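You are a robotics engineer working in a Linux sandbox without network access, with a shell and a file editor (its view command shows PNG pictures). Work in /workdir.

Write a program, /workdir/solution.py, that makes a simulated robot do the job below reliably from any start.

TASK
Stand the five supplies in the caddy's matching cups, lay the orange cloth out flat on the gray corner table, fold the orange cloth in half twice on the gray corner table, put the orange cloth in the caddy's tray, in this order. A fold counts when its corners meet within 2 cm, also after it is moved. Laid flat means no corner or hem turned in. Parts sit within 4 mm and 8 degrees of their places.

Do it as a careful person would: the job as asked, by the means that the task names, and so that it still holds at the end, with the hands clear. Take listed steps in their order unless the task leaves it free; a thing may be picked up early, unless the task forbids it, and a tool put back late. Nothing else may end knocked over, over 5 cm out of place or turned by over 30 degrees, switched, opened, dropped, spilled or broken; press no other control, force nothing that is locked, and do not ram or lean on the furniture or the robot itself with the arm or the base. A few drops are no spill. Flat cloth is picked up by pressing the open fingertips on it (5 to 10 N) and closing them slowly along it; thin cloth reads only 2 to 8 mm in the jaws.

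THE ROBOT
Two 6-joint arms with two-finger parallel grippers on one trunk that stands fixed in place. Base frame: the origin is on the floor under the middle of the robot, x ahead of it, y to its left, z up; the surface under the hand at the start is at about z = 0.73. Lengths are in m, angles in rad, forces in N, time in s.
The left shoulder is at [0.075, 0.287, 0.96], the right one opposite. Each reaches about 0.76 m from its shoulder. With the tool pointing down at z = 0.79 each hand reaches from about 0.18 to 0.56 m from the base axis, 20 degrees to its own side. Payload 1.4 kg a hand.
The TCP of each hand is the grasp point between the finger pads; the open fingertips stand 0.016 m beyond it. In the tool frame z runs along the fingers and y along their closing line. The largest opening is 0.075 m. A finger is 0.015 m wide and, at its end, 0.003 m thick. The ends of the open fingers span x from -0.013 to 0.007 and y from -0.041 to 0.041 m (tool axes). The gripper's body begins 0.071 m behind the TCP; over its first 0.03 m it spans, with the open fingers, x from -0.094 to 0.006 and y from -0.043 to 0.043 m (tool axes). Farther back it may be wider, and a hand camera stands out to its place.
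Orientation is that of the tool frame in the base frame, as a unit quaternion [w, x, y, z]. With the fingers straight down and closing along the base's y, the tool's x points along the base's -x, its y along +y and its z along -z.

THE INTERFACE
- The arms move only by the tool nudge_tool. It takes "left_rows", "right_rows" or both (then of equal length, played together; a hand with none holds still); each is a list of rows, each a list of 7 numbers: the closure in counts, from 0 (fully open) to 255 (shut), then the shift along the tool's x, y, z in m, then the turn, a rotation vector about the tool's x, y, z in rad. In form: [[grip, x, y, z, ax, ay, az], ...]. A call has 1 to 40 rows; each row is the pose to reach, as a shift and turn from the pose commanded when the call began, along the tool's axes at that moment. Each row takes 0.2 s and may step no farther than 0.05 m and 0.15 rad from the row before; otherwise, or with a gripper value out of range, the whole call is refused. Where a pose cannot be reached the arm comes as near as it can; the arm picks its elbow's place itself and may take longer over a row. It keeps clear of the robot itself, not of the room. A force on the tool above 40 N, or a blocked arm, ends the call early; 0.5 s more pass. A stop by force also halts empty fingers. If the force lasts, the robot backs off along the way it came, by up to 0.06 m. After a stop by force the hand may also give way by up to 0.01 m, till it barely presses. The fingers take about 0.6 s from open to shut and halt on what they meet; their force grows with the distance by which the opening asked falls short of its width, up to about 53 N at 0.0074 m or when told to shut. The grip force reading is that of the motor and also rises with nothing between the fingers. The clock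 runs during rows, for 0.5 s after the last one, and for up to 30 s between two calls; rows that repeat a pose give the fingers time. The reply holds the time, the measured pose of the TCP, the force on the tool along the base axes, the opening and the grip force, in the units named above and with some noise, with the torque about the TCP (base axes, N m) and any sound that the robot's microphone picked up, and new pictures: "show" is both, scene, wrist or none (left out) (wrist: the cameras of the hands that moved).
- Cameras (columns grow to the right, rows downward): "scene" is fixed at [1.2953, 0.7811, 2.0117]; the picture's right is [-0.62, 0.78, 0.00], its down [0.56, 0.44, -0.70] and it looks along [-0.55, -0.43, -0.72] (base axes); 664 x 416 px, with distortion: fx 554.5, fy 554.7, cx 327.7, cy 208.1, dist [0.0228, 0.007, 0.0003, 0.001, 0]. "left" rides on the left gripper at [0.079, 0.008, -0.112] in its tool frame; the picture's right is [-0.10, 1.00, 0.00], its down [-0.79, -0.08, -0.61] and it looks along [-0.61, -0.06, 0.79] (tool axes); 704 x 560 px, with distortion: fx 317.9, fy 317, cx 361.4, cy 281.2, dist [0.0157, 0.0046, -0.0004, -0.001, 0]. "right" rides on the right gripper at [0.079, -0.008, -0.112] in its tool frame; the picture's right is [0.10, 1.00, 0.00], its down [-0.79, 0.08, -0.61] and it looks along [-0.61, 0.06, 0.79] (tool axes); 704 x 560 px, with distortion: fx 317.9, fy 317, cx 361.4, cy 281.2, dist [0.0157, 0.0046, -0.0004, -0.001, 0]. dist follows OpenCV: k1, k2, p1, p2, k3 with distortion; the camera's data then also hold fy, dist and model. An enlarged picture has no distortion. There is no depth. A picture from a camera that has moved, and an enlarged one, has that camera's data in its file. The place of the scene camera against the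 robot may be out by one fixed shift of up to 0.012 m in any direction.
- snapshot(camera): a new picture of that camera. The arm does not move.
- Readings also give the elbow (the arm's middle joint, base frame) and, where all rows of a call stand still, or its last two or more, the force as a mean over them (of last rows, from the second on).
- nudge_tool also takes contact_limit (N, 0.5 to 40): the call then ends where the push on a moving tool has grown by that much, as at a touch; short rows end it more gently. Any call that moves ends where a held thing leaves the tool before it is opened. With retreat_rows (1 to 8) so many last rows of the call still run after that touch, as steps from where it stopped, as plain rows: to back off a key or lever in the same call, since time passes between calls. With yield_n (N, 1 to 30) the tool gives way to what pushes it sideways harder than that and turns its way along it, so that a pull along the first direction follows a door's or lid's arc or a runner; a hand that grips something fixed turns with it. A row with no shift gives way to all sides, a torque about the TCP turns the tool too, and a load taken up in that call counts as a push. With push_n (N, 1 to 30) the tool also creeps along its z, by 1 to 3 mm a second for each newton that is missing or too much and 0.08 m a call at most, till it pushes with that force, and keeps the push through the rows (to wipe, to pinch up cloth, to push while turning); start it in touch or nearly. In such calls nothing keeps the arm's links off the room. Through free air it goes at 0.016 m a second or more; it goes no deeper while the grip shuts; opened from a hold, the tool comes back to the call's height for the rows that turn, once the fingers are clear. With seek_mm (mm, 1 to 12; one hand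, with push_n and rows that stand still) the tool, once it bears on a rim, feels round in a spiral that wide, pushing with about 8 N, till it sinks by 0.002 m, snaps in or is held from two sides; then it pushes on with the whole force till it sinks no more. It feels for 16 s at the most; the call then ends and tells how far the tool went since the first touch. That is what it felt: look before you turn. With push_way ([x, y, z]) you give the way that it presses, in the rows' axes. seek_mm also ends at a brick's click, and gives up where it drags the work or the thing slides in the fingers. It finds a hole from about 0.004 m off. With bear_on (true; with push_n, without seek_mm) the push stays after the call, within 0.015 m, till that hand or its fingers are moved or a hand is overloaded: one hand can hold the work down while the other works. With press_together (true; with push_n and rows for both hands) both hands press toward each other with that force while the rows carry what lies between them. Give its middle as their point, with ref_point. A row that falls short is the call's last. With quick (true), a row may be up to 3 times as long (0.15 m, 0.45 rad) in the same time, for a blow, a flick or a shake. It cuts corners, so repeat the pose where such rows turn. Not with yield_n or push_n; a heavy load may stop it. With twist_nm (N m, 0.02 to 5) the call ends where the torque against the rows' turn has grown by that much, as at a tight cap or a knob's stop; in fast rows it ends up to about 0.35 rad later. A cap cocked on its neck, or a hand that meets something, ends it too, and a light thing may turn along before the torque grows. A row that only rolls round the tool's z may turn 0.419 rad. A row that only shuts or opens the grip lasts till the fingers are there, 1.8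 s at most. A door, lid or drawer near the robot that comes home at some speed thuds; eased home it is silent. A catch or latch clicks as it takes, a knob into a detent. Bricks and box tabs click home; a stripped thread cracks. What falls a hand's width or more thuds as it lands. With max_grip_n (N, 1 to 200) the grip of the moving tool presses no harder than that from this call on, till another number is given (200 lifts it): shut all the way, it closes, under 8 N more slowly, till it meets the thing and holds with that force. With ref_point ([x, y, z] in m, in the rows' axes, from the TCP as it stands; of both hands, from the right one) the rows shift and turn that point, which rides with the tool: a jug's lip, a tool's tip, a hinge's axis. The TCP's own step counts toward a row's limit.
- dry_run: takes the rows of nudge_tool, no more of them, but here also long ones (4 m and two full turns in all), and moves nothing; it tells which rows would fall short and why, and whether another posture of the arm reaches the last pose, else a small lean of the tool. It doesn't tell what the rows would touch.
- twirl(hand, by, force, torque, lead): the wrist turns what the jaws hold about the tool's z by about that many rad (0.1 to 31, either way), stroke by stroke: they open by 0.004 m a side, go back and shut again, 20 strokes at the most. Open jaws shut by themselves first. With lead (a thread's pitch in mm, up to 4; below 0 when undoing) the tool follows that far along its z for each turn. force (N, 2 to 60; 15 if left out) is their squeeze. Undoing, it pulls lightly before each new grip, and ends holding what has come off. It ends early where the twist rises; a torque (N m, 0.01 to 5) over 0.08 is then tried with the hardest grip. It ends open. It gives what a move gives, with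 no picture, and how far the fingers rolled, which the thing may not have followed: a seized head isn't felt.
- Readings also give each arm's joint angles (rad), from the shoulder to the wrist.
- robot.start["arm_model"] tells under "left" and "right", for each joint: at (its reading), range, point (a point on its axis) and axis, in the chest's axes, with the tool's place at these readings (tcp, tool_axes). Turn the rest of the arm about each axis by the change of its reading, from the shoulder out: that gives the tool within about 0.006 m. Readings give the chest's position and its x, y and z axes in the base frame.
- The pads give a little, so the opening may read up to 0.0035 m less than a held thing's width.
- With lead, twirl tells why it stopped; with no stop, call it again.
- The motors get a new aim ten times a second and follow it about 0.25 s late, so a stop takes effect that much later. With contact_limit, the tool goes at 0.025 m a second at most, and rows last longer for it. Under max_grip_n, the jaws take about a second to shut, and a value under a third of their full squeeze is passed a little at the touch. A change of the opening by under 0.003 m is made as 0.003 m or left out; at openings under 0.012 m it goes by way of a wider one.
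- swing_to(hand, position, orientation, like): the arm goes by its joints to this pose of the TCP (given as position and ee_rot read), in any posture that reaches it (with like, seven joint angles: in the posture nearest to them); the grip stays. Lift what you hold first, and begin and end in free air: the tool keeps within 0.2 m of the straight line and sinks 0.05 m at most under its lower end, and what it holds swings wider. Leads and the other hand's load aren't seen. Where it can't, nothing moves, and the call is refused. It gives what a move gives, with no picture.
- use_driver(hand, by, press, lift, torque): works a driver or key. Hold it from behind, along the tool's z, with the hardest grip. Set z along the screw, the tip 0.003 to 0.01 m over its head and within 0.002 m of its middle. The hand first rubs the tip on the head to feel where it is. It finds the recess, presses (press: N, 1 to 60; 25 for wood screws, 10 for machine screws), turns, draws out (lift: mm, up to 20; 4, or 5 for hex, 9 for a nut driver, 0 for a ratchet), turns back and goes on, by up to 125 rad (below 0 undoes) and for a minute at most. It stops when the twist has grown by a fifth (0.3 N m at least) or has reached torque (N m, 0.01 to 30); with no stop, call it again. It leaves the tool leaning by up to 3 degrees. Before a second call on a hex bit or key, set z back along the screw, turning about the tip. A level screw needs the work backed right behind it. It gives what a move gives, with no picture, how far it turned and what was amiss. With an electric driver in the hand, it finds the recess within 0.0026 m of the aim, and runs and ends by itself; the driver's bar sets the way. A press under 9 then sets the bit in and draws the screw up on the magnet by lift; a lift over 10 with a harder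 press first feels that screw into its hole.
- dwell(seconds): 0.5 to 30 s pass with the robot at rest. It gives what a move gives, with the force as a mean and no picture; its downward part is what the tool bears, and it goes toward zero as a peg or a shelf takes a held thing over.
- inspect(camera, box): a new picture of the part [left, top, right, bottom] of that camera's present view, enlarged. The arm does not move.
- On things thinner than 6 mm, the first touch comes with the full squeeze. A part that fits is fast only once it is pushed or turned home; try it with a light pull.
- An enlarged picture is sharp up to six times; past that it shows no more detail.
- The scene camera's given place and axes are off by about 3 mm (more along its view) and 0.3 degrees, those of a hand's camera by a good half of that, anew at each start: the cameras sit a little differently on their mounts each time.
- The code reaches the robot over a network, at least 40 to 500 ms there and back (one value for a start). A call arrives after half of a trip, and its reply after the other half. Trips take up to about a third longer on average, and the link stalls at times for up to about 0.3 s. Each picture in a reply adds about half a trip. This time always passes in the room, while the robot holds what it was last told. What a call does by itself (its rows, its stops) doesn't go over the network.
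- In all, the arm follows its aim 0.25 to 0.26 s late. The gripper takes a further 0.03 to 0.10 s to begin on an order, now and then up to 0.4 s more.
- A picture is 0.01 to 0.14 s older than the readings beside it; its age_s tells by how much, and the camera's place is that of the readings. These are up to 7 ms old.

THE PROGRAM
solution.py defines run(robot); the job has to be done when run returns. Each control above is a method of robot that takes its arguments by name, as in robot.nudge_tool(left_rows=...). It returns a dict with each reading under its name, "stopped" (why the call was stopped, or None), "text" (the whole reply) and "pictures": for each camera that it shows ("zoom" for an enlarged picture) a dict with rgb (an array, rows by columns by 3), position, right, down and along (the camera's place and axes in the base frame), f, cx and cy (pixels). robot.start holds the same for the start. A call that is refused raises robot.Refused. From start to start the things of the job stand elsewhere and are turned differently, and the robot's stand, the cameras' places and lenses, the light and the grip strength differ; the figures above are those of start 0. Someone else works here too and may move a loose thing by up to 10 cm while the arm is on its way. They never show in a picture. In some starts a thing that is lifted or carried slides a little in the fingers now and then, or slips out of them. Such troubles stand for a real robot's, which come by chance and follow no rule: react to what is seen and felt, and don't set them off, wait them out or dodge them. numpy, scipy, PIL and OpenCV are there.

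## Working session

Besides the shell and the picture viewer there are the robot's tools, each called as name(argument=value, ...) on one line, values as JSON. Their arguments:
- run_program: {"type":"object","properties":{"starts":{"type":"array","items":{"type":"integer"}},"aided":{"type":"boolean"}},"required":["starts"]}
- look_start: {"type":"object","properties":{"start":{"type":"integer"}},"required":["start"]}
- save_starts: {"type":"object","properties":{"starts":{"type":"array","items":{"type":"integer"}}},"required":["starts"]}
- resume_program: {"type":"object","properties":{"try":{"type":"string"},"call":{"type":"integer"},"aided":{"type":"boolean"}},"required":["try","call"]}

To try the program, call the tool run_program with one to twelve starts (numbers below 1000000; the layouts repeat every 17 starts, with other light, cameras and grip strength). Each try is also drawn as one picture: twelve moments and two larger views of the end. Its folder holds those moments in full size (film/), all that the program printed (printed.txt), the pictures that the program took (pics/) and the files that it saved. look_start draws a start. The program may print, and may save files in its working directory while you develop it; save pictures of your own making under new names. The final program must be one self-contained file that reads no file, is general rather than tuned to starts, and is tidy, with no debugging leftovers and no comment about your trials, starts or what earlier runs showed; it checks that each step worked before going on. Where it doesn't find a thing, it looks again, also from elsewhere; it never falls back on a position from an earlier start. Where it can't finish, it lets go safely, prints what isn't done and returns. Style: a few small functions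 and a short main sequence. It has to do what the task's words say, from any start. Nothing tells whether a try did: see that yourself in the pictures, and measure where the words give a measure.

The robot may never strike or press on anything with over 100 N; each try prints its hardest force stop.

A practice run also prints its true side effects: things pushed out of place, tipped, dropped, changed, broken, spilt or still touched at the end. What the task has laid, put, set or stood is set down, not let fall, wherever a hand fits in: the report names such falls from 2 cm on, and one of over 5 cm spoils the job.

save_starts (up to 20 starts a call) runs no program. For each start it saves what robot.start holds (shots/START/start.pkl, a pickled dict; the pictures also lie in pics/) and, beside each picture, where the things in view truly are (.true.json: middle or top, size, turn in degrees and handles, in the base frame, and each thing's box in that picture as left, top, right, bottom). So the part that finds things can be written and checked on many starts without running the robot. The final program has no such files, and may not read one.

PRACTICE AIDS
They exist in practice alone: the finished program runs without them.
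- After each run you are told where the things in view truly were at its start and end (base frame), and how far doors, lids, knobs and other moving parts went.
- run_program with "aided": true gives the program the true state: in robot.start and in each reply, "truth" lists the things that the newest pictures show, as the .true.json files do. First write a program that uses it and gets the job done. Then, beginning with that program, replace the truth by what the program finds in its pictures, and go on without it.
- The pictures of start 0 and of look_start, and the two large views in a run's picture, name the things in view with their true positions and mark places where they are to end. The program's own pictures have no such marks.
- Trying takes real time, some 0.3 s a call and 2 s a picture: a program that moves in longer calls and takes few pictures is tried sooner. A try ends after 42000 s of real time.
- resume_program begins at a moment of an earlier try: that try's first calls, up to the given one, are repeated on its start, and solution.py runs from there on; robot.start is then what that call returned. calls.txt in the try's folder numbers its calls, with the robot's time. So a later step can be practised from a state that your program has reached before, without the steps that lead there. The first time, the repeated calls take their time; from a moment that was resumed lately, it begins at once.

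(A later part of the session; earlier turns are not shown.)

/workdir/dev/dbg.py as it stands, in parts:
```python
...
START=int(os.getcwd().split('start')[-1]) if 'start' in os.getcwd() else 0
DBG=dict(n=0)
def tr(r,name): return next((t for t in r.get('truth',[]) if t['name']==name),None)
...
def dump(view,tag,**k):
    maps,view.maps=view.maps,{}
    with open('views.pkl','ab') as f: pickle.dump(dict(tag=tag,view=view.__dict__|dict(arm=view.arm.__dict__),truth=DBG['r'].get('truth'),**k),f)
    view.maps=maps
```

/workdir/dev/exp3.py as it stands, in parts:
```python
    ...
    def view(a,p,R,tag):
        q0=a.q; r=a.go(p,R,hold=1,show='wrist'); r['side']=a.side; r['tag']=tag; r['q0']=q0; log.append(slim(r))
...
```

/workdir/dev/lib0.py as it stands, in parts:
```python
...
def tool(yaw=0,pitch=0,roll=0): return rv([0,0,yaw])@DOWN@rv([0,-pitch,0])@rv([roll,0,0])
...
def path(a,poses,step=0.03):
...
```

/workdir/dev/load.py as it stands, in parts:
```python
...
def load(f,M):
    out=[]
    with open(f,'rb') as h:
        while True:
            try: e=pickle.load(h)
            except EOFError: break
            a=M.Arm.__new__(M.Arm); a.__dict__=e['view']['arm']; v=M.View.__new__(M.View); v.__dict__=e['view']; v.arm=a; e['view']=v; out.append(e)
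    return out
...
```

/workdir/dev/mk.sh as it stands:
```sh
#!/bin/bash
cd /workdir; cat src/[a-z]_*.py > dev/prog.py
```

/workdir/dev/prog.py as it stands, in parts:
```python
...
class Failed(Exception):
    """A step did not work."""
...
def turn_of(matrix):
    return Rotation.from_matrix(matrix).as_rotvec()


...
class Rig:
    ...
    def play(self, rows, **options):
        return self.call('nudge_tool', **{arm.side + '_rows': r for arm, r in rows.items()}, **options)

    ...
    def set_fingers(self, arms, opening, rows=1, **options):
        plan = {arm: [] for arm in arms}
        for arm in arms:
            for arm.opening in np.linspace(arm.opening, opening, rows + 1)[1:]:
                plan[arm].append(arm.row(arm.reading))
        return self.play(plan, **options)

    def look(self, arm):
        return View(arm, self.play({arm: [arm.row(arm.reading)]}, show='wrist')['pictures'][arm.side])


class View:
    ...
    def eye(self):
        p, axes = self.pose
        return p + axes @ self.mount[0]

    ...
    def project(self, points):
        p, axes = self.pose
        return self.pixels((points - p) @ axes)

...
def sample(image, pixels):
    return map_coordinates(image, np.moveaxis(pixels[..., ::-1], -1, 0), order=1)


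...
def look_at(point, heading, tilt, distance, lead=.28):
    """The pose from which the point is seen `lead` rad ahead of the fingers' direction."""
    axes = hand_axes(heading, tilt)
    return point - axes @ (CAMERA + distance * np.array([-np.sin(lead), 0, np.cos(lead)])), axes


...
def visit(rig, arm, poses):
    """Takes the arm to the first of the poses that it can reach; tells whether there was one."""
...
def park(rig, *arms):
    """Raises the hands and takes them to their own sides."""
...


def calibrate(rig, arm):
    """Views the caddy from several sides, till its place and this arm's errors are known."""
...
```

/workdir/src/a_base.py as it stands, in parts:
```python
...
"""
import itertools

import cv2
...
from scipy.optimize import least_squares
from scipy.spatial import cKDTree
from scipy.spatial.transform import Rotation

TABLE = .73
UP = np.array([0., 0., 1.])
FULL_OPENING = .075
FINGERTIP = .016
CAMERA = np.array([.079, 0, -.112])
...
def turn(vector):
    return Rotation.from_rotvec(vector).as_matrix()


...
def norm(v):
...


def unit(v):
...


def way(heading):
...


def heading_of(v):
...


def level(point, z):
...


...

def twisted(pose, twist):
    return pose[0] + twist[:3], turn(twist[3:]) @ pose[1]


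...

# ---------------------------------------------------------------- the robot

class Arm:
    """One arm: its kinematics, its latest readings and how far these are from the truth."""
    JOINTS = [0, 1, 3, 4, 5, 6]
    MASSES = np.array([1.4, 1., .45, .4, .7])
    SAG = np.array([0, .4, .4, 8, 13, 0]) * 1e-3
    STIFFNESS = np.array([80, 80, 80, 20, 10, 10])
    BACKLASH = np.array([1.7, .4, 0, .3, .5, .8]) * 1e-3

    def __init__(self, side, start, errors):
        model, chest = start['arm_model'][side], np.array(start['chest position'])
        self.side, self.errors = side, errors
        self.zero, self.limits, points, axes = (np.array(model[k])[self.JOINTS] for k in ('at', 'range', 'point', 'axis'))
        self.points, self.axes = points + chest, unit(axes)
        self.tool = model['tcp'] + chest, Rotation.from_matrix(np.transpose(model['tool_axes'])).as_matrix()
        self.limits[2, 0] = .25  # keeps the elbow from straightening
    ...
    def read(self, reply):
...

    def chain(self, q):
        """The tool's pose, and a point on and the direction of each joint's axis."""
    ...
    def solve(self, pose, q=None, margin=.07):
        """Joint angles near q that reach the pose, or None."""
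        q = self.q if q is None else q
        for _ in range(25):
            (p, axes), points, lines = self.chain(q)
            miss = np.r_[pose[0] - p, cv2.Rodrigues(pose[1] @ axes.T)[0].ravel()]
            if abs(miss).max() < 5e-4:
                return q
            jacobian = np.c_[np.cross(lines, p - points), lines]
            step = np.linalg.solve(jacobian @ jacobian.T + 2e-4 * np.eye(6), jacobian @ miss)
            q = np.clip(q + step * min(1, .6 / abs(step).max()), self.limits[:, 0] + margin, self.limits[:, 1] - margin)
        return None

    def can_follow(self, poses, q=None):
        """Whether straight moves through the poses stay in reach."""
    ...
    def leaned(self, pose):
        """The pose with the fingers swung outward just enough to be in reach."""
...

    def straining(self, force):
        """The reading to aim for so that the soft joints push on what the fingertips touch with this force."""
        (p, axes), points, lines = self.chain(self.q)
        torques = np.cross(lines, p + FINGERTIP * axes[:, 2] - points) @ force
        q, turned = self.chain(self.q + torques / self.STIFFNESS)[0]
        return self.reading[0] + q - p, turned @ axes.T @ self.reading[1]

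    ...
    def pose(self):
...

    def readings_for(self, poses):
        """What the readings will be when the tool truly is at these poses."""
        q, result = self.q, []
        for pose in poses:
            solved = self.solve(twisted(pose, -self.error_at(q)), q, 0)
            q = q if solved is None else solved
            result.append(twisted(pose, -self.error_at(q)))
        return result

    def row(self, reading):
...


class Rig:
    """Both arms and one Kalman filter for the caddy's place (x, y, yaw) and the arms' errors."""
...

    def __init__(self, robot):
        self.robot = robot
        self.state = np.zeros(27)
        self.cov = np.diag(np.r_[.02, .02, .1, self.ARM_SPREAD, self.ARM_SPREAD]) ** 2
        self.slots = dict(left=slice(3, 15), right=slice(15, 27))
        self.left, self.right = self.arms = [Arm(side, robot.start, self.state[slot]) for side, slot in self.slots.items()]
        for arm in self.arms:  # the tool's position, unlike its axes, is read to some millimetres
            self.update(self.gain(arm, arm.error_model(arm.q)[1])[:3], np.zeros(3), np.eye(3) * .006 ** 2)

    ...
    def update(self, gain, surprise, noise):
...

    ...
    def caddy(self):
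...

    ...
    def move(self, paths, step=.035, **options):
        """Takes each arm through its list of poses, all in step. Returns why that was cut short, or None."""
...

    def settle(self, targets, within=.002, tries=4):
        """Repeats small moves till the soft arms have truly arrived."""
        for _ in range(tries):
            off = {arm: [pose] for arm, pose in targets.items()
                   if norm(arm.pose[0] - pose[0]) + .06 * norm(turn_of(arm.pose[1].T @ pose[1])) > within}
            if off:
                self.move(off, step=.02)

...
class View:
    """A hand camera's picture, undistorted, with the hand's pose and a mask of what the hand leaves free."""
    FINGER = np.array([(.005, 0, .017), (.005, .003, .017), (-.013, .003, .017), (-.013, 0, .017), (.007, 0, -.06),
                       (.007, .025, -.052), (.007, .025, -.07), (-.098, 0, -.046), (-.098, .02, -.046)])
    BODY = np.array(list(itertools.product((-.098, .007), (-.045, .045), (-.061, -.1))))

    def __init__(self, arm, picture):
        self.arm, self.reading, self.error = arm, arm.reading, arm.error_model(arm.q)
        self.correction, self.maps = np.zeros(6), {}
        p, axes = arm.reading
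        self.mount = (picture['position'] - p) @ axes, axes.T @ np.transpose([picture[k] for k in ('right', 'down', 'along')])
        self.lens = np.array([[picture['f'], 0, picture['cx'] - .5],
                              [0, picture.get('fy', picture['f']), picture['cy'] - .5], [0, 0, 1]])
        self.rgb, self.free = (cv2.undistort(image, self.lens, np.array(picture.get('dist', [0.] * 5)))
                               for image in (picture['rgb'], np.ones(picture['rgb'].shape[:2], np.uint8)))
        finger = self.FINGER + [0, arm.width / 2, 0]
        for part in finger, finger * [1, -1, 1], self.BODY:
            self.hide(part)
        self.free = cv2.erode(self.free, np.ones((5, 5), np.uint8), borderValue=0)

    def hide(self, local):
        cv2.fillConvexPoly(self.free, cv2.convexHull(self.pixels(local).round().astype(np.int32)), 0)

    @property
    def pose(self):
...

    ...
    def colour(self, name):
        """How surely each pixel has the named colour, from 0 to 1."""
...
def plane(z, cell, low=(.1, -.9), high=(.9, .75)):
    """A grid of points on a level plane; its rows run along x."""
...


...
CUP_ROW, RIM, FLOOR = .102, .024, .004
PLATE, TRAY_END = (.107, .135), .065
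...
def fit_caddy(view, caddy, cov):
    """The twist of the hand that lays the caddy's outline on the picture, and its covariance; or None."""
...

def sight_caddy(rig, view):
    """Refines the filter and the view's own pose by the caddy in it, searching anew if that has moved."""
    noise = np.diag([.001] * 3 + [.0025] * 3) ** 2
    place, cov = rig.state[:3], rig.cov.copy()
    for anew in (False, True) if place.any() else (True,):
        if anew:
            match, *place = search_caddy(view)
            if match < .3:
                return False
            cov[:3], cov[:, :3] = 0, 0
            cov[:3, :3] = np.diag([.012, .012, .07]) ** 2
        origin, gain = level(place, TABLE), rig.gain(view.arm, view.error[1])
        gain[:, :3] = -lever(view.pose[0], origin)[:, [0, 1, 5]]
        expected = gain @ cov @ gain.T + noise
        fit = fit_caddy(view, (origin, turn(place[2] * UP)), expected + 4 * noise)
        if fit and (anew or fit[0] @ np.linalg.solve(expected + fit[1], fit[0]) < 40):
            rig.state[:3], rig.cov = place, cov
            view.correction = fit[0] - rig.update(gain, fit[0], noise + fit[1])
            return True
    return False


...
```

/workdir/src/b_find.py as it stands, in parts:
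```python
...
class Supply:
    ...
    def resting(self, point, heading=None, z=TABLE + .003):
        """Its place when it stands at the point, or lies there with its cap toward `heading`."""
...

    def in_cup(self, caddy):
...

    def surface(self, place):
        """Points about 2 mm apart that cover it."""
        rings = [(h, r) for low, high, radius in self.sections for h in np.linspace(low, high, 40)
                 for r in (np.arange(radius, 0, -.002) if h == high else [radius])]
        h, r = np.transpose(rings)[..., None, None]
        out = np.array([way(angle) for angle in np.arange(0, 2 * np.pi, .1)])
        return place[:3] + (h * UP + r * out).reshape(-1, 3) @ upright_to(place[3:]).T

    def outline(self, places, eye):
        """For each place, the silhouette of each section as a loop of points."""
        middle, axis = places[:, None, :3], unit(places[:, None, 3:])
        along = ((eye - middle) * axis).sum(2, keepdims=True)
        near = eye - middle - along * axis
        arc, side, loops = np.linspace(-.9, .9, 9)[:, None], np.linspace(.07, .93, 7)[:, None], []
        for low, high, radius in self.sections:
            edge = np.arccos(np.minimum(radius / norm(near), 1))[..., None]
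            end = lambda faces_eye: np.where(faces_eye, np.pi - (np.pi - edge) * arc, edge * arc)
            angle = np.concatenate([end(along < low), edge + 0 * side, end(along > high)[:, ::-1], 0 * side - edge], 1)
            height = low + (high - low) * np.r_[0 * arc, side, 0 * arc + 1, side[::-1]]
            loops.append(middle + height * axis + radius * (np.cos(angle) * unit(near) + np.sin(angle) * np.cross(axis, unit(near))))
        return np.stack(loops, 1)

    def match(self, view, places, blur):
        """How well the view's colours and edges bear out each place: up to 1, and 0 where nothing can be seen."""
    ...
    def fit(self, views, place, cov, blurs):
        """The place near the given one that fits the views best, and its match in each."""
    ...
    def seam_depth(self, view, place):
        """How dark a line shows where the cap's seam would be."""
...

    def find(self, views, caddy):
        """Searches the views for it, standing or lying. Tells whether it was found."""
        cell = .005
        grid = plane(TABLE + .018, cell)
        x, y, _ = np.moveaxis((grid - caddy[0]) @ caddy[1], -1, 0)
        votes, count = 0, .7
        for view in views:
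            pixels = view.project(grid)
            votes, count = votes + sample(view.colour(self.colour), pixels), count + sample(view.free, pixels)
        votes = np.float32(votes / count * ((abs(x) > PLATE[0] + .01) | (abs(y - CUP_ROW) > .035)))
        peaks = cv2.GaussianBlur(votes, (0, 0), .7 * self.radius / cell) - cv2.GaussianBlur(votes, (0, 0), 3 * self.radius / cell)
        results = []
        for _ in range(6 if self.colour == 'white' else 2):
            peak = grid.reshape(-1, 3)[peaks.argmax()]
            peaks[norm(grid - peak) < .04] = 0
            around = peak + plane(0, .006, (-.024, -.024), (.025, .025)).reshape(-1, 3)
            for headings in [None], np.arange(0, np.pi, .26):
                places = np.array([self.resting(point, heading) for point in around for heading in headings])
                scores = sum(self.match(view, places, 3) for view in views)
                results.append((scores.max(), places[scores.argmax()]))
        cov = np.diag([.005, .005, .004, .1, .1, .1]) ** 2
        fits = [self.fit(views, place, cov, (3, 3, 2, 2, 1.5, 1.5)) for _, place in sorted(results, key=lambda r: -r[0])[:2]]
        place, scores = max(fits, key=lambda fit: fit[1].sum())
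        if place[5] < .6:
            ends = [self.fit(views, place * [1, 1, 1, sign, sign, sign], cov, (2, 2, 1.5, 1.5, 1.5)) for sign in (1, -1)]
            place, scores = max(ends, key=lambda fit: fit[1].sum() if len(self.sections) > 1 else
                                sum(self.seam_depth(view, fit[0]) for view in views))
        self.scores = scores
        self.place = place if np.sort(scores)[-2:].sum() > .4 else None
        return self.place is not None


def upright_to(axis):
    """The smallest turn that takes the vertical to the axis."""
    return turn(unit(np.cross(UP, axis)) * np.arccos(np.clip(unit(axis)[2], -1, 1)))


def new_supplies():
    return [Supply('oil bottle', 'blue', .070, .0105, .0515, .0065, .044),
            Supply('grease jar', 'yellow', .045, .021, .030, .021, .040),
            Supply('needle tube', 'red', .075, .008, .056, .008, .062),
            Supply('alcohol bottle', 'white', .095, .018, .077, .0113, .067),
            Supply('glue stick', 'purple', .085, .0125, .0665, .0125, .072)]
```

```bash
cd /workdir; python3 - <<'E'
s=open('src/a_base.py').read()
# shared hand model
s=s.replace('''    FINGER = np.array([(.005, 0, .017), (.005, .003, .017), (-.013, .003, .017), (-.013, 0, .017), (.007, 0, -.06),
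                       (.007, .025, -.052), (.007, .025, -.07), (-.098, 0, -.046), (-.098, .02, -.046)])
    BODY = np.array(list(itertools.product((-.098, .007), (-.045, .045), (-.061, -.1))))
''','')
s=s.replace('''        finger = self.FINGER + [0, arm.width / 2, 0]
        for part in finger, finger * [1, -1, 1], self.BODY:
            self.hide(part)
        self.free = cv2.erode(self.free, np.ones((5, 5), np.uint8), borderValue=0)

    def hide(self, local):
        cv2.fillConvexPoly(self.free, cv2.convexHull(self.pixels(local).round().astype(np.int32)), 0)
''','''        self.hide(map(self.pixels, hand_parts(arm.width)[:5]))

    def hide(self, shapes):
        self.free, self.maps = self.free.copy(), {}
        for pixels in shapes:
            cv2.fillConvexPoly(self.free, cv2.convexHull(pixels.round().astype(np.int32)), 0)
        self.free = cv2.erode(self.free, np.ones((5, 5), np.uint8), borderValue=0)
''')
s=s.replace("        self.correction, self.maps = np.zeros(6), {}\n","        self.correction = np.zeros(6)\n")
s=s.replace('''# ---------------------------------------------------------------- the robot
''','''# ---------------------------------------------------------------- the robot

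def box(x, y, z):
    return np.array(list(itertools.product(x, y, z)))


def hand_parts(opening):
    """The corners of the hand's convex parts in the tool frame: fingertips, finger roots, plate, motors and camera."""
    knuckle = box((-.035, .007), (0, .008), [-.012])
    tip = np.r_[box((-.013, .005), (0, .003), [FINGERTIP]), knuckle]
    root = np.r_[knuckle, box((-.098, .007), (0, .025), (-.05, -.06))]
    return [(part + [0, opening / 2, 0]) * [1, side, 1] for part in (tip, root) for side in (1, -1)] + [
        box((-.098, .007), (-.045, .045), (-.061, -.1)), box((-.11, .02), (-.065, .065), (-.13, -.22)),
        np.r_[CAMERA + box((-.012, .012), (-.02, .02), (-.012, .012)), box([0], (-.02, .02), (-.085, -.125))]]

''')
s=s.replace('''        """Joint angles near q that reach the pose, or None."""
        q = self.q if q is None else q
''','''        """Joint angles that reach the pose (near q, if that is given), or None."""
        if q is None:
            swing = heading_of(pose[0] - self.shoulder) - heading_of(self.tool[0] - self.shoulder)
            q = np.r_[self.zero[0] + swing * self.axes[0, 2], .6, 1.4, 1., self.zero[4], 0]
''')
s=s.replace('''    def straining(self, force):''','''    def route(self, pose, height):
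        """Poses that lead straight up to `height`, across as the joints would go, and straight down to the pose."""
        ends = [[self.leaned((level(p, max(p[2], z)), axes)) for z in (min(p[2] + .04, height), height)] for p, axes in (self.pose, pose)]
        a, b = (self.solve(end[1], margin=0) for end in ends)
        across = [] if a is None or b is None else [self.chain(a + share * (b - a))[0] for share in (.25, .5, .75)]
        return ends[0] + [self.leaned((level(p, max(p[2], height)), axes)) for p, axes in across] + ends[1][::-1] + [pose]

    def straining(self, force):''')
s=s.replace('''    def settle(self''','''    def allows(self, paths):
        """Whether the robot would follow the paths without coming too near to itself."""
        rows = {arm.side + '_rows': [arm.row(r) for r in arm.readings_for(poses)] for arm, poses in paths.items()}
        try:
            return 'fall short' not in self.robot.dry_run(**rows)['text']
        except self.robot.Refused:
            return False

    def settle(self''')
s=s.replace("import itertools\n","import copy\nimport itertools\n").replace("from scipy.spatial import cKDTree","from scipy.spatial import ConvexHull")
s=s.replace('''def sight_caddy(rig, view):''','''def sight_caddy(rig, view, in_front=()):''')
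s=s.replace('''    place, cov = rig.state[:3], rig.cov.copy()
''','''    place, cov, clear = rig.state[:3], rig.cov.copy(), copy.copy(view)
    clear.hide(map(view.project, [*in_front, *(s.surface(s.in_cup(rig.caddy)) for s in rig.supplies if s.done)]))
''').replace("fit = fit_caddy(view, (origin","fit = fit_caddy(clear, (origin")
s=s.replace('''    def __init__(self, robot):
        self.robot = robot
''','''    def __init__(self, robot):
        self.robot, self.supplies, self.soft = robot, new_supplies(), np.zeros((0, 3))
''')
s=s.replace('''def twisted(''','''def frame_of(axis, side):
    """Axes with z along `axis` and y as near to `side` as can be."""
    x = unit(np.cross(side, axis))
    return np.transpose([x, np.cross(unit(axis), x), unit(axis)])


def raised(pose, by):
    return pose[0] + by * UP, pose[1]


def twisted(''')
s=s.replace('''    for pose in poses:
        if min(pose[0][0], (pose[0] + pose[1] @ CAMERA)[0] + .03) > .21 and arm.can_follow([arm.pose, pose]):
            rig.move({arm: [pose, pose]}, step=.045)
            return True
''','''    for pose in poses:
        if min(pose[0][0], (pose[0] + pose[1] @ CAMERA)[0] + .03) > .21 and arm.solve(pose) is not None:
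            rig.move({arm: arm.route(pose, TRANSIT)}, step=.045)
            return True
''')
s=s.replace("TABLE = .73\n","TABLE = .73\nTRANSIT = TABLE + .2\n")
open('src/a_base.py','w').write(s)

s=open('src/b_find.py').read()
a=s.index("def upright_to"); b=s.index("def new_supplies"); s=s[:a]+s[b:]
a=s.index('        """Points about 2 mm'); b=s.index("    def outline")
s=s[:a]+'''        """Points that cover its sides."""
        out = np.array([way(angle) for angle in np.arange(16) * np.pi / 8])
        points = [h * UP + radius * out for low, high, radius in self.sections for h in np.linspace(low, high, 2 + int((high - low) / .006))]
        return place[:3] + np.concatenate(points) @ body_axes(place).T

'''+s[b:]
s=s.replace('''def new_supplies''','''def body_axes(place):
    return frame_of(place[3:], way(heading_of(place[3:]) + np.pi / 2))


def new_supplies''')
s=s.replace('''        x, y, _ = np.moveaxis((grid - caddy[0]) @ caddy[1], -1, 0)
''','').replace('''((abs(x) > PLATE[0] + .01) | (abs(y - CUP_ROW) > .035)))''','''(norm((grid - self.in_cup(caddy)[:3])[..., :2]) > self.radius + .015))''')
s=s.replace("        self.scores = scores\n","").replace("[-2:].sum() > .4","[-2:].sum() > 1.1")
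open('src/b_find.py','w').write(s)
E
cat > src/c_plan.py <<'E'


# ---------------------------------------------------------------- planning the grips

def in_hand(pose, place):
    return np.r_[(place[:3] - pose[0]) @ pose[1], place[3:] @ pose[1]]


def in_room(pose, held):
    return np.r_[pose[0] + pose[1] @ held[:3], pose[1] @ held[3:]]


def holding(place, held, spin):
    """The hand's pose when a supply that sits at `held` in the tool frame is at `place`, spun so far about its axis."""
    axes = body_axes(place) @ turn(spin * UP) @ frame_of(held[3:], [0, 1, 0]).T
    return place[:3] - axes @ held[:3], axes


def holdings(place, held):
    """The ways to hold it there: all round if it stands, else from above."""
    if place[5] > .9:
        return [holding(place, held, spin) for spin in np.arange(24) * np.pi / 12]
    return [min((holding(place, held, spin) for spin in (0, np.pi)), key=lambda pose: pose[1][2, 2])]


class Planner:
    """Chooses how the right hand takes one supply and where it sets it down, clear of everything else."""

    def __init__(self, rig, supply):
        self.rig, self.supply, self.opening = rig, supply, 2 * supply.radius + .016
        (origin, axes), (x, y) = rig.caddy, PLATE
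        corners = np.array([(-x, -y), (x, -y), (x, TRAY_END), (-x, TRAY_END), (-x, -y), (-x, CUP_ROW), (x, CUP_ROW)])
        walls = np.concatenate([np.linspace(corners[k], corners[k + 1], 30) for k in (0, 1, 2, 3, 5)])
        others = [s.surface(s.in_cup(rig.caddy) if s.done else s.place) for s in rig.supplies
                  if s is not supply and (s.done or s.place is not None)]
        groups = [(origin + np.c_[walls, np.full(len(walls), RIM - .004)] @ axes.T, 0), (rig.soft, .02)] + [(o, 0) for o in others]
        self.points = np.concatenate([points for points, _ in groups])
        self.give = np.concatenate([np.full(len(points), give) for points, give in groups])
        parts = hand_parts(self.opening)
        self.faces = [np.unique(ConvexHull(part).equations.round(5), axis=0) for part in parts]
        self.corners = np.concatenate(parts[2:])
        spots = origin + np.array([(0, -.035, 0), (-.04, -.045, 0), (.04, -.045, 0), (0, 0, 0), (0, -.07, 0)]) @ axes.T
        self.spots = [spot for spot in spots if all(norm((o - spot)[:, :2]).min() > .06 for o in others)]

    def room(self, pose):
        """The least gap between the open hand and the table or anything on it."""
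        p, axes = pose
        near = norm(self.points - p) < .25
        local = np.c_[(self.points[near] - p) @ axes, np.ones(near.sum())].T
        gaps = [((faces @ local).max(0) + self.give[near]).min(initial=1) for faces in self.faces]
        return min(*gaps, p[2] + (self.corners @ axes[2]).min() - TABLE - .008)

    def cost(self, pose):
        p, axes = pose
        reach = [norm((point - self.rig.right.shoulder)[:2]) for point in (p, p - .2 * axes[:, 2])]
        if reach[1] > max(.44, reach[0] + .02):  # the wrist would swing out over unseen ground
            return np.inf
        roll = 1 - axes[:2, 0] @ unit((self.rig.right.shoulder - p)[:2])
        return (max(0, .012 - self.room(pose)) / .004) ** 2 + 6 * (1 + axes[2, 2]) + .3 * roll

    def cheapest(self, options, limit):
        """Of options that are tuples of poses, the cheapest one under the limit that the arm can reach."""
        arm = self.rig.right
        for cost, poses in sorted(((sum(map(self.cost, poses)), poses) for poses in options), key=lambda o: o[0]):
            if cost >= limit:
                break
            if all(arm.solve(raised(pose, up), margin=.12) is not None for pose in poses for up in (.035, 0)):
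                if all(self.rig.allows({arm: arm.route(pose, TRANSIT)}) for pose in poses):
                    return cost, poses[0]
        return np.inf, None

    def grips(self, place, angle, along):
        """Poses that grip the supply `along` its axis from its middle, with the fingers at this angle to it."""
        axis = np.array([-np.sin(angle), 0, -np.cos(angle)])
        return [raised(pose, .005 * (place[5] <= .9)) for pose in holdings(place, np.r_[-along * axis, axis])]

    def releases(self, goal, held):
        supply, floor = self.supply, TABLE + FLOOR
        if goal == 'cup':
            return [(pose,) for pose in holdings(supply.in_cup(self.rig.caddy), held)]
        if goal == 'stand':
            return [(pose,) for spot in self.spots for pose in holdings(supply.resting(spot, z=floor), held)]
        places = [supply.resting(spot, heading, floor) for spot in self.spots for heading in np.arange(12) * np.pi / 6]
        return [(*holdings(place, held), *self.grips(place, -.8, supply.grip)) for place in places]

    def plan(self):
        """Cost, grip and goal: straight to the cup, else stood in the tray, else laid there the right way round."""
        supply, best = self.supply, (np.inf, None, None)
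        if supply.place[5] > .9:
            upright = [(angle, supply.grip) for angle in (0, .15, .3, .45, -.2, .6, .75)]
            stages = ('cup', upright, 0), ('stand', upright, 10)
        else:
            across = [(side * np.pi / 2 + tilt, along) for tilt in (0, .25, -.25, .5) for side in (1, -1) for along in (0, .015, -.015)]
            stages = ('stand', [(angle, supply.grip) for angle in (-.8, -.72, -.88)], 0), ('lay', across, 8)
        for goal, choices, detour in stages:
            for angle, along in choices:
                limit = min(best[0], 60) - detour
                taking, grip = self.cheapest(zip(self.grips(supply.place, angle, along)), limit)
                if grip:
                    leaving, release = self.cheapest(self.releases(goal, in_hand(grip, supply.place)), limit - taking)
                    if release:
                        best = taking + leaving + detour, grip, goal
        return best
E
dev/mk.sh
cat > dev/mock.py <<'E'
import pickle,json,glob,numpy as np
from scipy.spatial.transform import Rotation as Ro
class Refused(Exception): pass
class Mock:
    Refused=Refused
    def __init__(s,k):
        s.start=pickle.load(open(f'/workdir/shots/{k%17}/start.pkl','rb')); s.T={}; s.dry=0
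        for f in glob.glob(f'/workdir/shots/{k%17}/pics/*.true.json'): s.T.update({t['name']:t for t in json.load(open(f))['things']})
    def dry_run(s,**k): s.dry+=1; return dict(text='every row is in reach')
E
cat > dev/u5.py <<'E'
import sys,time; sys.path[:0]=['dev']
from prog import *; from mock import Mock
np.set_printoptions(suppress=True,precision=2,linewidth=200)
for k in map(int,sys.argv[1:]) if sys.argv[1:] else range(17):
    r=Mock(k); rig=Rig(r); T=r.T; t=T['green caddy']; rig.state[:3]=*t['centre'][:2],np.radians(t['yaw']); t0=time.time(); o=[]
    c=np.array(T['gray corner table']['top'])+[.073,-.505,0]; g=plane(0,.012,(-.11,-.11),(.11,.11)).reshape(-1,3); g=g[norm(g)<.1]; g[:,2]=.125*np.sqrt(1-(norm(g)/.1)**2); rig.soft=c+g
    for s in rig.supplies:
        t=T[s.name]; h=np.radians(t['yaw']-90); a=way(h)*(1 if way(h)@[1,-1,0]>0 else -1); s.place=np.r_[t['centre'],a if t['tilt']>45 else UP]
    for s in sorted(rig.supplies,key=lambda s:s.place[5]<.9):
        for _ in range(4):
            P=Planner(rig,s); cost,grip,goal=P.plan()
            if not grip: o.append(s.colour+' FAIL'); break
            held=in_hand(grip,s.place); c2,rel=P.cheapest(P.releases(goal,held),99); tl=lambda p:np.degrees(np.arccos(-p[1][2,2]))
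            o.append(f'{s.colour[0]} {goal} {cost:.0f} t{tl(grip):.0f}'+(f'/{tl(rel):.0f}' if goal!='cup' else '')+f' r{min(P.room(grip),.03)*1e3:.0f}/{min(P.room(rel),.03)*1e3:.0f}')
            s.place=in_room(rel,held)
            if goal=='cup': s.done=True; break
    print(k,*o,'%.0fs'%(time.time()-t0),r.dry,sep='|')
E
python3 dev/u5.py
```

```text
0|b cup 0 t0 r30/12|y cup 0 t9 r12/10|r cup 0 t0 r30/10|p cup 0 t0 r30/14|w lay 10 t0/0 r13/30|w stand 4 t44/46 r13/24|w cup 0 t9 r30/13|2s|45
1|b cup 0 t0 r30/12|y cup 0 t9 r28/11|r cup 0 t0 r30/11|w cup 0 t9 r19/30|p cup 0 t0 r30/13|1s|27
2|b cup 0 t0 r30/12|y cup 0 t0 r14/11|r cup 1 t0 r16/10|w cup 0 t0 r30/30|p cup 0 t0 r30/15|1s|22
3|y cup 0 t9 r30/11|r cup 0 t0 r15/12|p cup 0 t0 r30/11|b lay 10 t0/0 r19/23|b stand 7 t44/46 r15/5|b cup 0 t0 r30/12|w lay 10 t0/0 r27/30|w stand 4 t49/41 r17/12|w cup 0 t0 r30/15|4s|60
4|b cup 0 t0 r30/14|y cup 1 t17 r30/12|r cup 2 t26 r30/9|w lay 10 t0/0 r27/30|w stand 4 t44/46 r23/14|w cup 1 t26 r30/26|p lay 10 t0/0 r13/25|p stand 4 t44/46 r17/19|p cup 1 t11 r30/18|5s|82
5|b cup 0 t0 r20/12|y cup 0 t0 r24/11|r cup 0 t0 r30/10|p cup 0 t0 r30/16|w lay 10 t0/0 r27/30|w stand 4 t44/46 r21/24|w cup 0 t0 r30/19|2s|39
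6|b cup 0 t0 r30/12|y cup 0 t9 r30/10|r cup 0 t0 r30/10|p cup 0 t9 r30/27|w lay 11 t14/14 r17/17|w stand 4 t49/41 r14/22|w cup 1 t17 r30/15|2s|46
7|b cup 0 t0 r15/12|y cup 0 t0 r30/10|r cup 1 t0 r28/10|w cup 0 t0 r17/30|p cup 0 t0 r30/15|1s|21
8|y cup 0 t9 r30/10|r cup 0 t0 r20/16|w cup 0 t0 r30/30|p cup 0 t0 r30/12|b lay 10 t0/0 r19/17|b stand 5 t49/41 r9/13|b cup 0 t0 r30/12|3s|48
9|b cup 0 t0 r14/12|y cup 0 t9 r29/11|r cup 1 t0 r30/10|p cup 0 t0 r30/11|w lay 10 t0/0 r27/29|w stand 4 t44/46 r23/15|w cup 0 t0 r30/17|2s|38
10|b cup 0 t0 r30/12|y cup 0 t9 r25/11|r cup 0 t0 r30/10|p cup 0 t0 r30/12|w lay 10 t0/0 r18/22|w stand 4 t44/46 r23/17|w cup 0 t0 r30/15|2s|40
11|b cup 0 t0 r14/12|y cup 0 t9 r19/11|r cup 0 t0 r19/10|w cup 0 t0 r30/30|p lay 10 t0/0 r22/19|p stand 4 t44/46 r17/19|p cup 0 t0 r30/12|3s|46
12|b cup 0 t0 r18/15|y cup 0 t9 r30/11|r cup 0 t0 r23/11|w cup 0 t0 r27/30|p cup 0 t0 r30/18|1s|31
13|y cup 0 t0 r30/11|r cup 0 t0 r30/14|w cup 0 t0 r30/30|p cup 0 t0 r30/14|b lay 11 t14/14 r17/21|b stand 8 t44/46 r15/5|b cup 0 t0 r30/12|2s|36
14|b cup 0 t0 r29/12|y cup 0 t0 r30/11|r cup 0 t0 r21/11|w cup 0 t0 r17/30|p cup 0 t0 r30/15|2s|21
15|b cup 0 t0 r26/12|y cup 0 t9 r13/11|r cup 0 t0 r30/11|p cup 0 t0 r30/23|w lay 11 t14/14 r25/17|w stand 4 t44/46 r17/15|w cup 0 t9 r30/18|2s|41
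16|b cup 0 t0 r30/12|y cup 1 t17 r19/11|r cup 2 t26 r25/9|w cup 1 t26 r30/27|p cup 3 t34 r30/9|3s|41
```

```bash
cd /workdir; python3 - <<'E'
s=open('src/b_find.py').read()
a=s.index("        if place[5] < .6:"); b=s.index("def body_axes")
s=s[:a]+'''        if np.sort(scores)[-2:].sum() > 1.1:
            self.place = self.checked(views, place)[0]

    def checked(self, views, place):
        """Its place near the given one, with the cap's end told anew if it lies, and its match."""
        lean = .012 if place[5] > .995 else .05
        cov = np.diag([.006, .006, .003, lean, lean, lean]) ** 2
        axes = [UP] if place[5] > .995 else [place[3:]] if place[5] > .6 else [place[3:], -place[3:]]
        fits = [self.fit(views, np.r_[place[:3], axis], cov, (4, 3, 3, 2, 2, 1.5)) for axis in axes]
        return max(fits, key=lambda fit: fit[1].sum() if len(self.sections) > 1 else sum(self.seam_depth(v, fit[0]) for v in views))


'''+s[b:]
s=s.replace('"""Searches the views for it, standing or lying. Tells whether it was found."""','"""Searches the views for it, standing or lying, and notes its place if it is there."""')
s+='''

def soft_heap(views):
    """Points that fill what every view shows as teal cloth."""
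    grid = np.concatenate([plane(z, .012).reshape(-1, 3) for z in np.arange(TABLE + .01, TABLE + .13, .015)])
    teal = sum(sample(cv2.morphologyEx(v.colour('teal'), cv2.MORPH_CLOSE, np.ones((15, 15))), v.project(grid)) for v in views)
    seen = sum(sample(v.free, v.project(grid)) for v in views)
    return grid[(seen > 1) & (teal > .8 * seen)]


def survey(rig, first=None):
    """Looks at one part of the table after another till every supply that is not in its cup has been seen."""
    arm, views = rig.right, []
    arm.opening = 0
    spots = [first] * (first is not None) + [(.44, -.5), (.29, -.53), rig.caddy[0], (.56, -.28), (.42, .08), (.3, -.7)]
    for spot in spots:
        point = level(spot, TABLE + .03)
        for swing in -.9, .9:
            heading = heading_of(point - arm.shoulder)
            if visit(rig, arm, (look_at(point, heading + swing * less, tilt, distance)
                                for less in (1, .6) for distance in (.4, .34) for tilt in (.2, .05, .35, .5, -.15))):
                views.append(rig.look(arm))
        for supply in rig.supplies:
            if not supply.done and views:
                supply.find(views[-6:], rig.caddy)
        if all(s.done or s.place is not None for s in rig.supplies):
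            break
    if not len(rig.soft):
        rig.soft = soft_heap(views)
'''
open('src/b_find.py','w').write(s)
E
cat > src/d_supplies.py <<'E'


# ---------------------------------------------------------------- standing the supplies in their cups

def following(pose, old, new):
    """The pose moved along with a supply that goes from the old place to the new one."""
    swing = turn(np.cross(old[3:], new[3:]))
    return new[:3] + swing @ (pose[0] - old[:3]), swing @ pose[1]


def holds(arm, supply):
    return abs(arm.width - 2 * supply.radius + .001) < .005


def take(rig, supply, grip, opening):
    """Checks the supply's place from close by and grips it. Returns where it sits in the hand, or None."""
    arm, old = rig.right, supply.place
    arm.opening = opening
    rig.move({arm: arm.route(arm.leaned((level(grip[0], TABLE + .13), grip[1])), TRANSIT)}, step=.045)
    place, (match,) = supply.checked([rig.look(arm)], old)
    supply.place = place if match > .55 else None
    if supply.place is None or place[3:] @ old[3:] < .95:
        return None
    grip = following(grip, old, place)
    rig.move({arm: [raised(grip, .045)]})
    rig.settle({arm: raised(grip, .04)}, .004, 2)
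    rig.move({arm: [grip]}, step=.012)
    rig.settle({arm: grip}, .003, 3)
    held = in_hand(arm.pose, place) * [1, 0, 1, 1, 0, 1]
    rig.set_fingers([arm], 0, max_grip_n=25)
    supply.place = None
    return held if holds(arm, supply) else None


def regard(rig, supply, held):
    """Looks at the supply in the hand and at the caddy. Returns where the supply now sits and the view's correction."""
    view = rig.look(rig.right)
    for wide in 1, 2.5:
        spread = np.kron(np.eye(2), view.pose[1]) * [.003 * wide, .0015, .005 * wide, .07 * wide, .015, .07 * wide]
        place, (match,) = supply.fit([view], in_room(view.pose, held), spread @ spread.T, (8, 6, 4, 4, 3, 2, 2))
        if match > .45:
            held = in_hand(view.pose, place)
            break
    sight_caddy(rig, view, [supply.surface(in_room(view.pose, held))])
    return held, view.correction


def insert(rig, supply, held, release):
    """Lowers the supply into its cup, starting over if it lands on the rim. Tells whether it is in."""
    arm, depth = rig.right, RIM - FLOOR
    for attempt in range(6):
        rig.move({arm: [raised(release, depth + .02), raised(release, depth + .012)]}, step=.025)
        if not holds(arm, supply):
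            return False
        held, correction = regard(rig, supply, held)
        seat = supply.in_cup(rig.caddy)
        release = twisted(following(release, in_room(release, held), seat), -correction)

        def off():
            """From the supply's foot to the middle of the cup's floor."""
            place = in_room(twisted(arm.pose, correction), held)
            return seat[:3] - place[:3] + supply.half * (place[3:] - UP)

        rig.move({arm: [raised(release, depth + .007)]}, step=.01)
        enter(rig, arm, off, depth, attempt)
        if off()[2] > .006 - depth:
            for _ in range(3):
                if off()[2] < -.0015:
                    rig.move({arm: [(arm.pose[0] + off() - .003 * UP, arm.pose[1])]}, step=.008)
            if holds(arm, supply) and seated(rig, supply, held):
                return True
    return False


def seated(rig, supply, held):
    held, correction = regard(rig, supply, held)
    place = in_room(twisted(rig.right.pose, correction), held)
    return norm(place[:3] - supply.in_cup(rig.caddy)[:3]) < .008


def put(rig, supply, held, goal):
    """Carries the supply to its cup or the tray and sets it down; the tray also takes what will not go in its cup."""
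    arm, goals = rig.right, ['cup', 'stand', 'lay']
    goals, checked = goals[goals.index(goal):], False
    while goals and holds(arm, supply):
        planner = Planner(rig, supply)
        release = planner.cheapest(planner.releases(goals[0], held), 99)[1]
        if not release:
            goals.pop(0)
            continue
        over = arm.leaned((level(release[0], TRANSIT), release[1]))
        if not checked or norm(over[0] - arm.pose[0]) + .05 * norm(turn_of(over[1].T @ arm.pose[1])) > .03:
            rig.move({arm: arm.route(over, TRANSIT)})
        if not checked:
            held, checked = regard(rig, supply, held)[0], True
        elif goals.pop(0) == 'cup':
            supply.done = insert(rig, supply, held, release)
            if supply.done:
                return
        else:
            rig.move({arm: [raised(release, .025)]})
            rig.settle({arm: raised(release, .015)}, .005, 1)
            rig.move({arm: [raised(release, -.002)]}, step=.006)
            rig.settle({arm: raised(release, -.002)}, .005, 2)
            supply.place = in_room(arm.pose, held) if holds(arm, supply) else None
            return


def let_go(rig, opening):
    """Opens the right hand gently and draws it straight up."""
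    arm = rig.right
    arm.opening = min(arm.width, opening)
    rig.set_fingers([arm], opening, 3)
    rig.move({arm: [arm.leaned(raised(arm.pose, .05))]}, step=.015)


def check_cups(rig):
    """Looks along the row of cups and notes which supplies truly stand in them."""
    arm, (origin, axes) = rig.right, rig.caddy
    arm.opening, point = 0, origin + axes @ [0, CUP_ROW, .03]
    if visit(rig, arm, (look_at(point, heading_of(axes[:, 1]) + swing, tilt, .3, .2)
                        for swing in (0, .4, -.4, 3.14) for tilt in (.4, .6, .2))):
        view = rig.look(arm)
        sight_caddy(rig, view)
        for supply in rig.supplies:
            seat = supply.in_cup(rig.caddy)
            place, (match,) = supply.checked([view], seat)
            supply.done = match > .4 and norm(place[:3] - seat[:3]) < .008


def stand_supplies(rig):
    """Brings every supply to its cup, the standing and easy ones first."""
    last_seen = None
    for _ in range(22):
        if all(s.done for s in rig.supplies):
            check_cups(rig)
        if any(not s.done and s.place is None for s in rig.supplies):
            survey(rig, last_seen)
        plans = []
        for supply in sorted((s for s in rig.supplies if not s.done and s.place is not None), key=lambda s: s.place[5] < .9):
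            planner = Planner(rig, supply)
            plans.append((*planner.plan(), supply, planner.opening))
            if plans[-1][0] < 5:
                break
        cost, grip, goal, supply, opening = min(plans, key=lambda plan: plan[0], default=[None] * 5)
        if not grip:
            break
        last_seen = supply.place[:3]
        held = take(rig, supply, grip, opening)
        if held is not None:
            put(rig, supply, held, goal)
        let_go(rig, opening)
    missing = [s.name for s in rig.supplies if not s.done]
    if missing:
        raise Failed('not in their cups: ' + ', '.join(missing))
E
cat > dev/exp7.py <<'E'

NAMES=dict(white='alcohol bottle',purple='glue stick',yellow='grease jar',red='needle tube',blue='oil bottle')
mm=lambda v:np.round(np.array(v)*1e3,1).tolist()
def log(*a):
    with open('log.txt','a') as f: print('%.0f'%DBG['r']['t'],*a,file=f)
VAR=START//17%3
def enter(rig,arm,off,depth,attempt):
    gap=.005; var=VAR if attempt<2 else 1
    def lead():
        if var!=2: return 0*UP
        _,pts,lines=arm.chain(arm.q); d=np.cross(lines[1],arm.pose[0]-.06*UP-pts[1]); return level(d/d[2],0)*(-off()[2]-depth)
    n=0
    for n in range(7 if var!=1 else 3):
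        e=off()+(depth+gap)*UP+lead()
        if norm(e[:2])<.001 and -.004<e[2]<.003: break
        e[2]*=not -.004<e[2]<.003
        rig.move({arm:[(arm.pose[0]+e,arm.pose[1])]})
    a=off()
    if var==0: rig.move({arm:[raised(arm.pose,off()[2]+.006)]},step=.03)
    if var==1:
        r=rig.play({arm:[arm.row(arm.reading)]*3},push_n=8,seek_mm=5,push_way=[float(x) for x in -arm.pose[1][2]]); log('seek',[l for l in r['text'].split('\n') if not l.startswith(('left_','right_','chest','t:','truth'))])
    if var==2:
        _,pts,lines=arm.chain(arm.q); d=np.cross(lines[1],arm.pose[0]-.06*UP-pts[1]); q=arm.q+np.eye(6)[1]*(off()[2]+.006)/d[2]
        (p0,R0),(p1,R1)=arm.chain(arm.q)[0],arm.chain(q)[0]; rig.play({arm:[arm.row((arm.reading[0]+p1-p0,R1@R0.T@arm.reading[1]))]})
    b=off()
    if var!=1 and b[2]<.006-depth: rig.move({arm:[raised(arm.pose,-.012)]},step=.03)
    log('enter',var,attempt,'n',n,mm(a),mm(b),mm(off()),'IN' if off()[2]>.006-depth else 'RIM')
def wrap(name,show):
    f=globals()[name]
    def g(*a,**k):
        r=f(*a,**k); log(name,show(r,*a,**k)); return r
    globals()[name]=g
def _reg(r,rig,s,held0):
    held,c=r; place=in_room(twisted(rig.right.pose,c),held); t=tr(DBG['r'],s.name); k=tr(DBG['r'],'green caddy'); o=''
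    if t and k:
        C=(level(k['centre'],TABLE),turn(np.radians(k['yaw'])*UP)); o=f"err{mm(place[:3]-s.in_cup(rig.caddy)[:3]-(t['centre']-s.in_cup(C)[:3]))} tilt {np.degrees(np.arccos(place[5])):.0f}/{t['tilt']}"
    return f"{s.colour} held{mm(held[:3])} {np.degrees(np.arctan2(-held[3],-held[5])):.1f} d{mm((held-held0)[:3])} corr{mm(c[:3])} m{s.match(DBG['v'],place[None],1.5)[0]:.2f} w{rig.right.width} {o}"
_look=Rig.look
def _l(self,arm):
    v=_look(self,arm); DBG['v']=v; dump(v,'look',caddy=self.state[:3].copy()); return v
Rig.look=_l
wrap('regard',_reg); wrap('take',lambda r,rig,s,g,o:(s.colour,r is not None and mm(r[:3]),rig.right.width)); wrap('put',lambda r,rig,s,h,g:(s.colour,g,s.done))
wrap('survey',lambda r,rig,*a:[(s.colour,s.place is not None and mm(s.place[:3]),s.place is not None and round(s.place[5],2)) for s in rig.supplies if not s.done]+[len(rig.soft)]); wrap('check_cups',lambda r,rig:[bool(s.done) for s in rig.supplies]); wrap('seated',lambda r,*a:r)
def run(robot):
    rig=Rig(robot); t0=time.time()
    rig.set_fingers(rig.arms,0); park(rig,*rig.arms); calibrate(rig,rig.right)
    try: stand_supplies(rig)
    except Failed as e: print(e)
    park(rig,rig.right); print('real',round(time.time()-t0))
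E
dev/mk.sh; cat dev/prog.py dev/dbg.py dev/exp7.py > solution.py; python3 -m pyflakes solution.py 2>&1 | head
```

```text
python3.13: No module named pyflakes
```

run_program(starts=[0], aided=true)

```text
start 0: the program ran to its end; ended at 813 s after 537 calls; force stops 0; side effects: none; picture: runs/014_start0/film.png
truly, at the start (base frame, m): green caddy middle [0.383, -0.144, 0.742], turned -97.0 degrees; alcohol bottle middle [0.412, -0.538, 0.748], turned -1.0 degrees; glue stick middle [0.354, -0.466, 0.778], turned -104.0 degrees; grease jar middle [0.279, -0.436, 0.758], turned -84.0 degrees; needle tube middle [0.349, -0.388, 0.773], turned -84.0 degrees; oil bottle middle [0.42, -0.341, 0.771], turned -84.0 degrees; orange cloth middle [0.554, 0.382, 0.731], its own corners [[0.41, 0.551, 0.731], [0.387, 0.249, 0.731], [0.689, 0.22, 0.731], [0.709, 0.519, 0.714]], 100% lying open; gray corner table top [0.456, -0.085, 0.73], turned -90.0 degrees; caddy's tray top [0.348, -0.14, 0.734], turned -97.0 degrees; supplies board middle [0.349, -0.388, 0.736], turned -84.0 degrees; teal t-shirt middle [0.529, -0.59, 0.772], its own corners (two of the hem, then the upper outer ends) [[0.434, -0.6, 0.732], [0.55, -0.577, 0.731], [0.434, -0.664, 0.74], [0.452, -0.527, 0.733]], the middle of its top edge [0.613, -0.642, 0.74], 11% lying open
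truly, at the end (base frame, m): green caddy middle [0.328, -0.152, 0.742], turned -106.0 degrees; alcohol bottle middle [0.274, -0.178, 0.752], turned 1.0 degrees; glue stick middle [0.462, -0.18, 0.755], turned 6.0 degrees; grease jar middle [0.353, -0.128, 0.755], turned 119.0 degrees; needle tube middle [0.481, -0.282, 0.738], turned 96.0 degrees; oil bottle middle [0.4, -0.268, 0.769], turned -26.0 degrees; orange cloth middle [0.554, 0.382, 0.731], its own corners [[0.41, 0.551, 0.731], [0.387, 0.249, 0.731], [0.689, 0.22, 0.731], [0.709, 0.519, 0.714]], 100% lying open; gray corner table top [0.456, -0.085, 0.73], turned -90.0 degrees; caddy's tray top [0.294, -0.142, 0.734], turned -106.0 degrees; supplies board middle [0.346, -0.386, 0.736], turned -85.0 degrees; teal t-shirt middle [0.528, -0.588, 0.77], its own corners (two of the hem, then the upper outer ends) [[0.433, -0.601, 0.732], [0.55, -0.577, 0.731], [0.434, -0.665, 0.74], [0.447, -0.526, 0.731]], the middle of its top edge [0.613, -0.642, 0.74], 12% lying open
not in their cups: grease jar, alcohol bottle
real 3123
```

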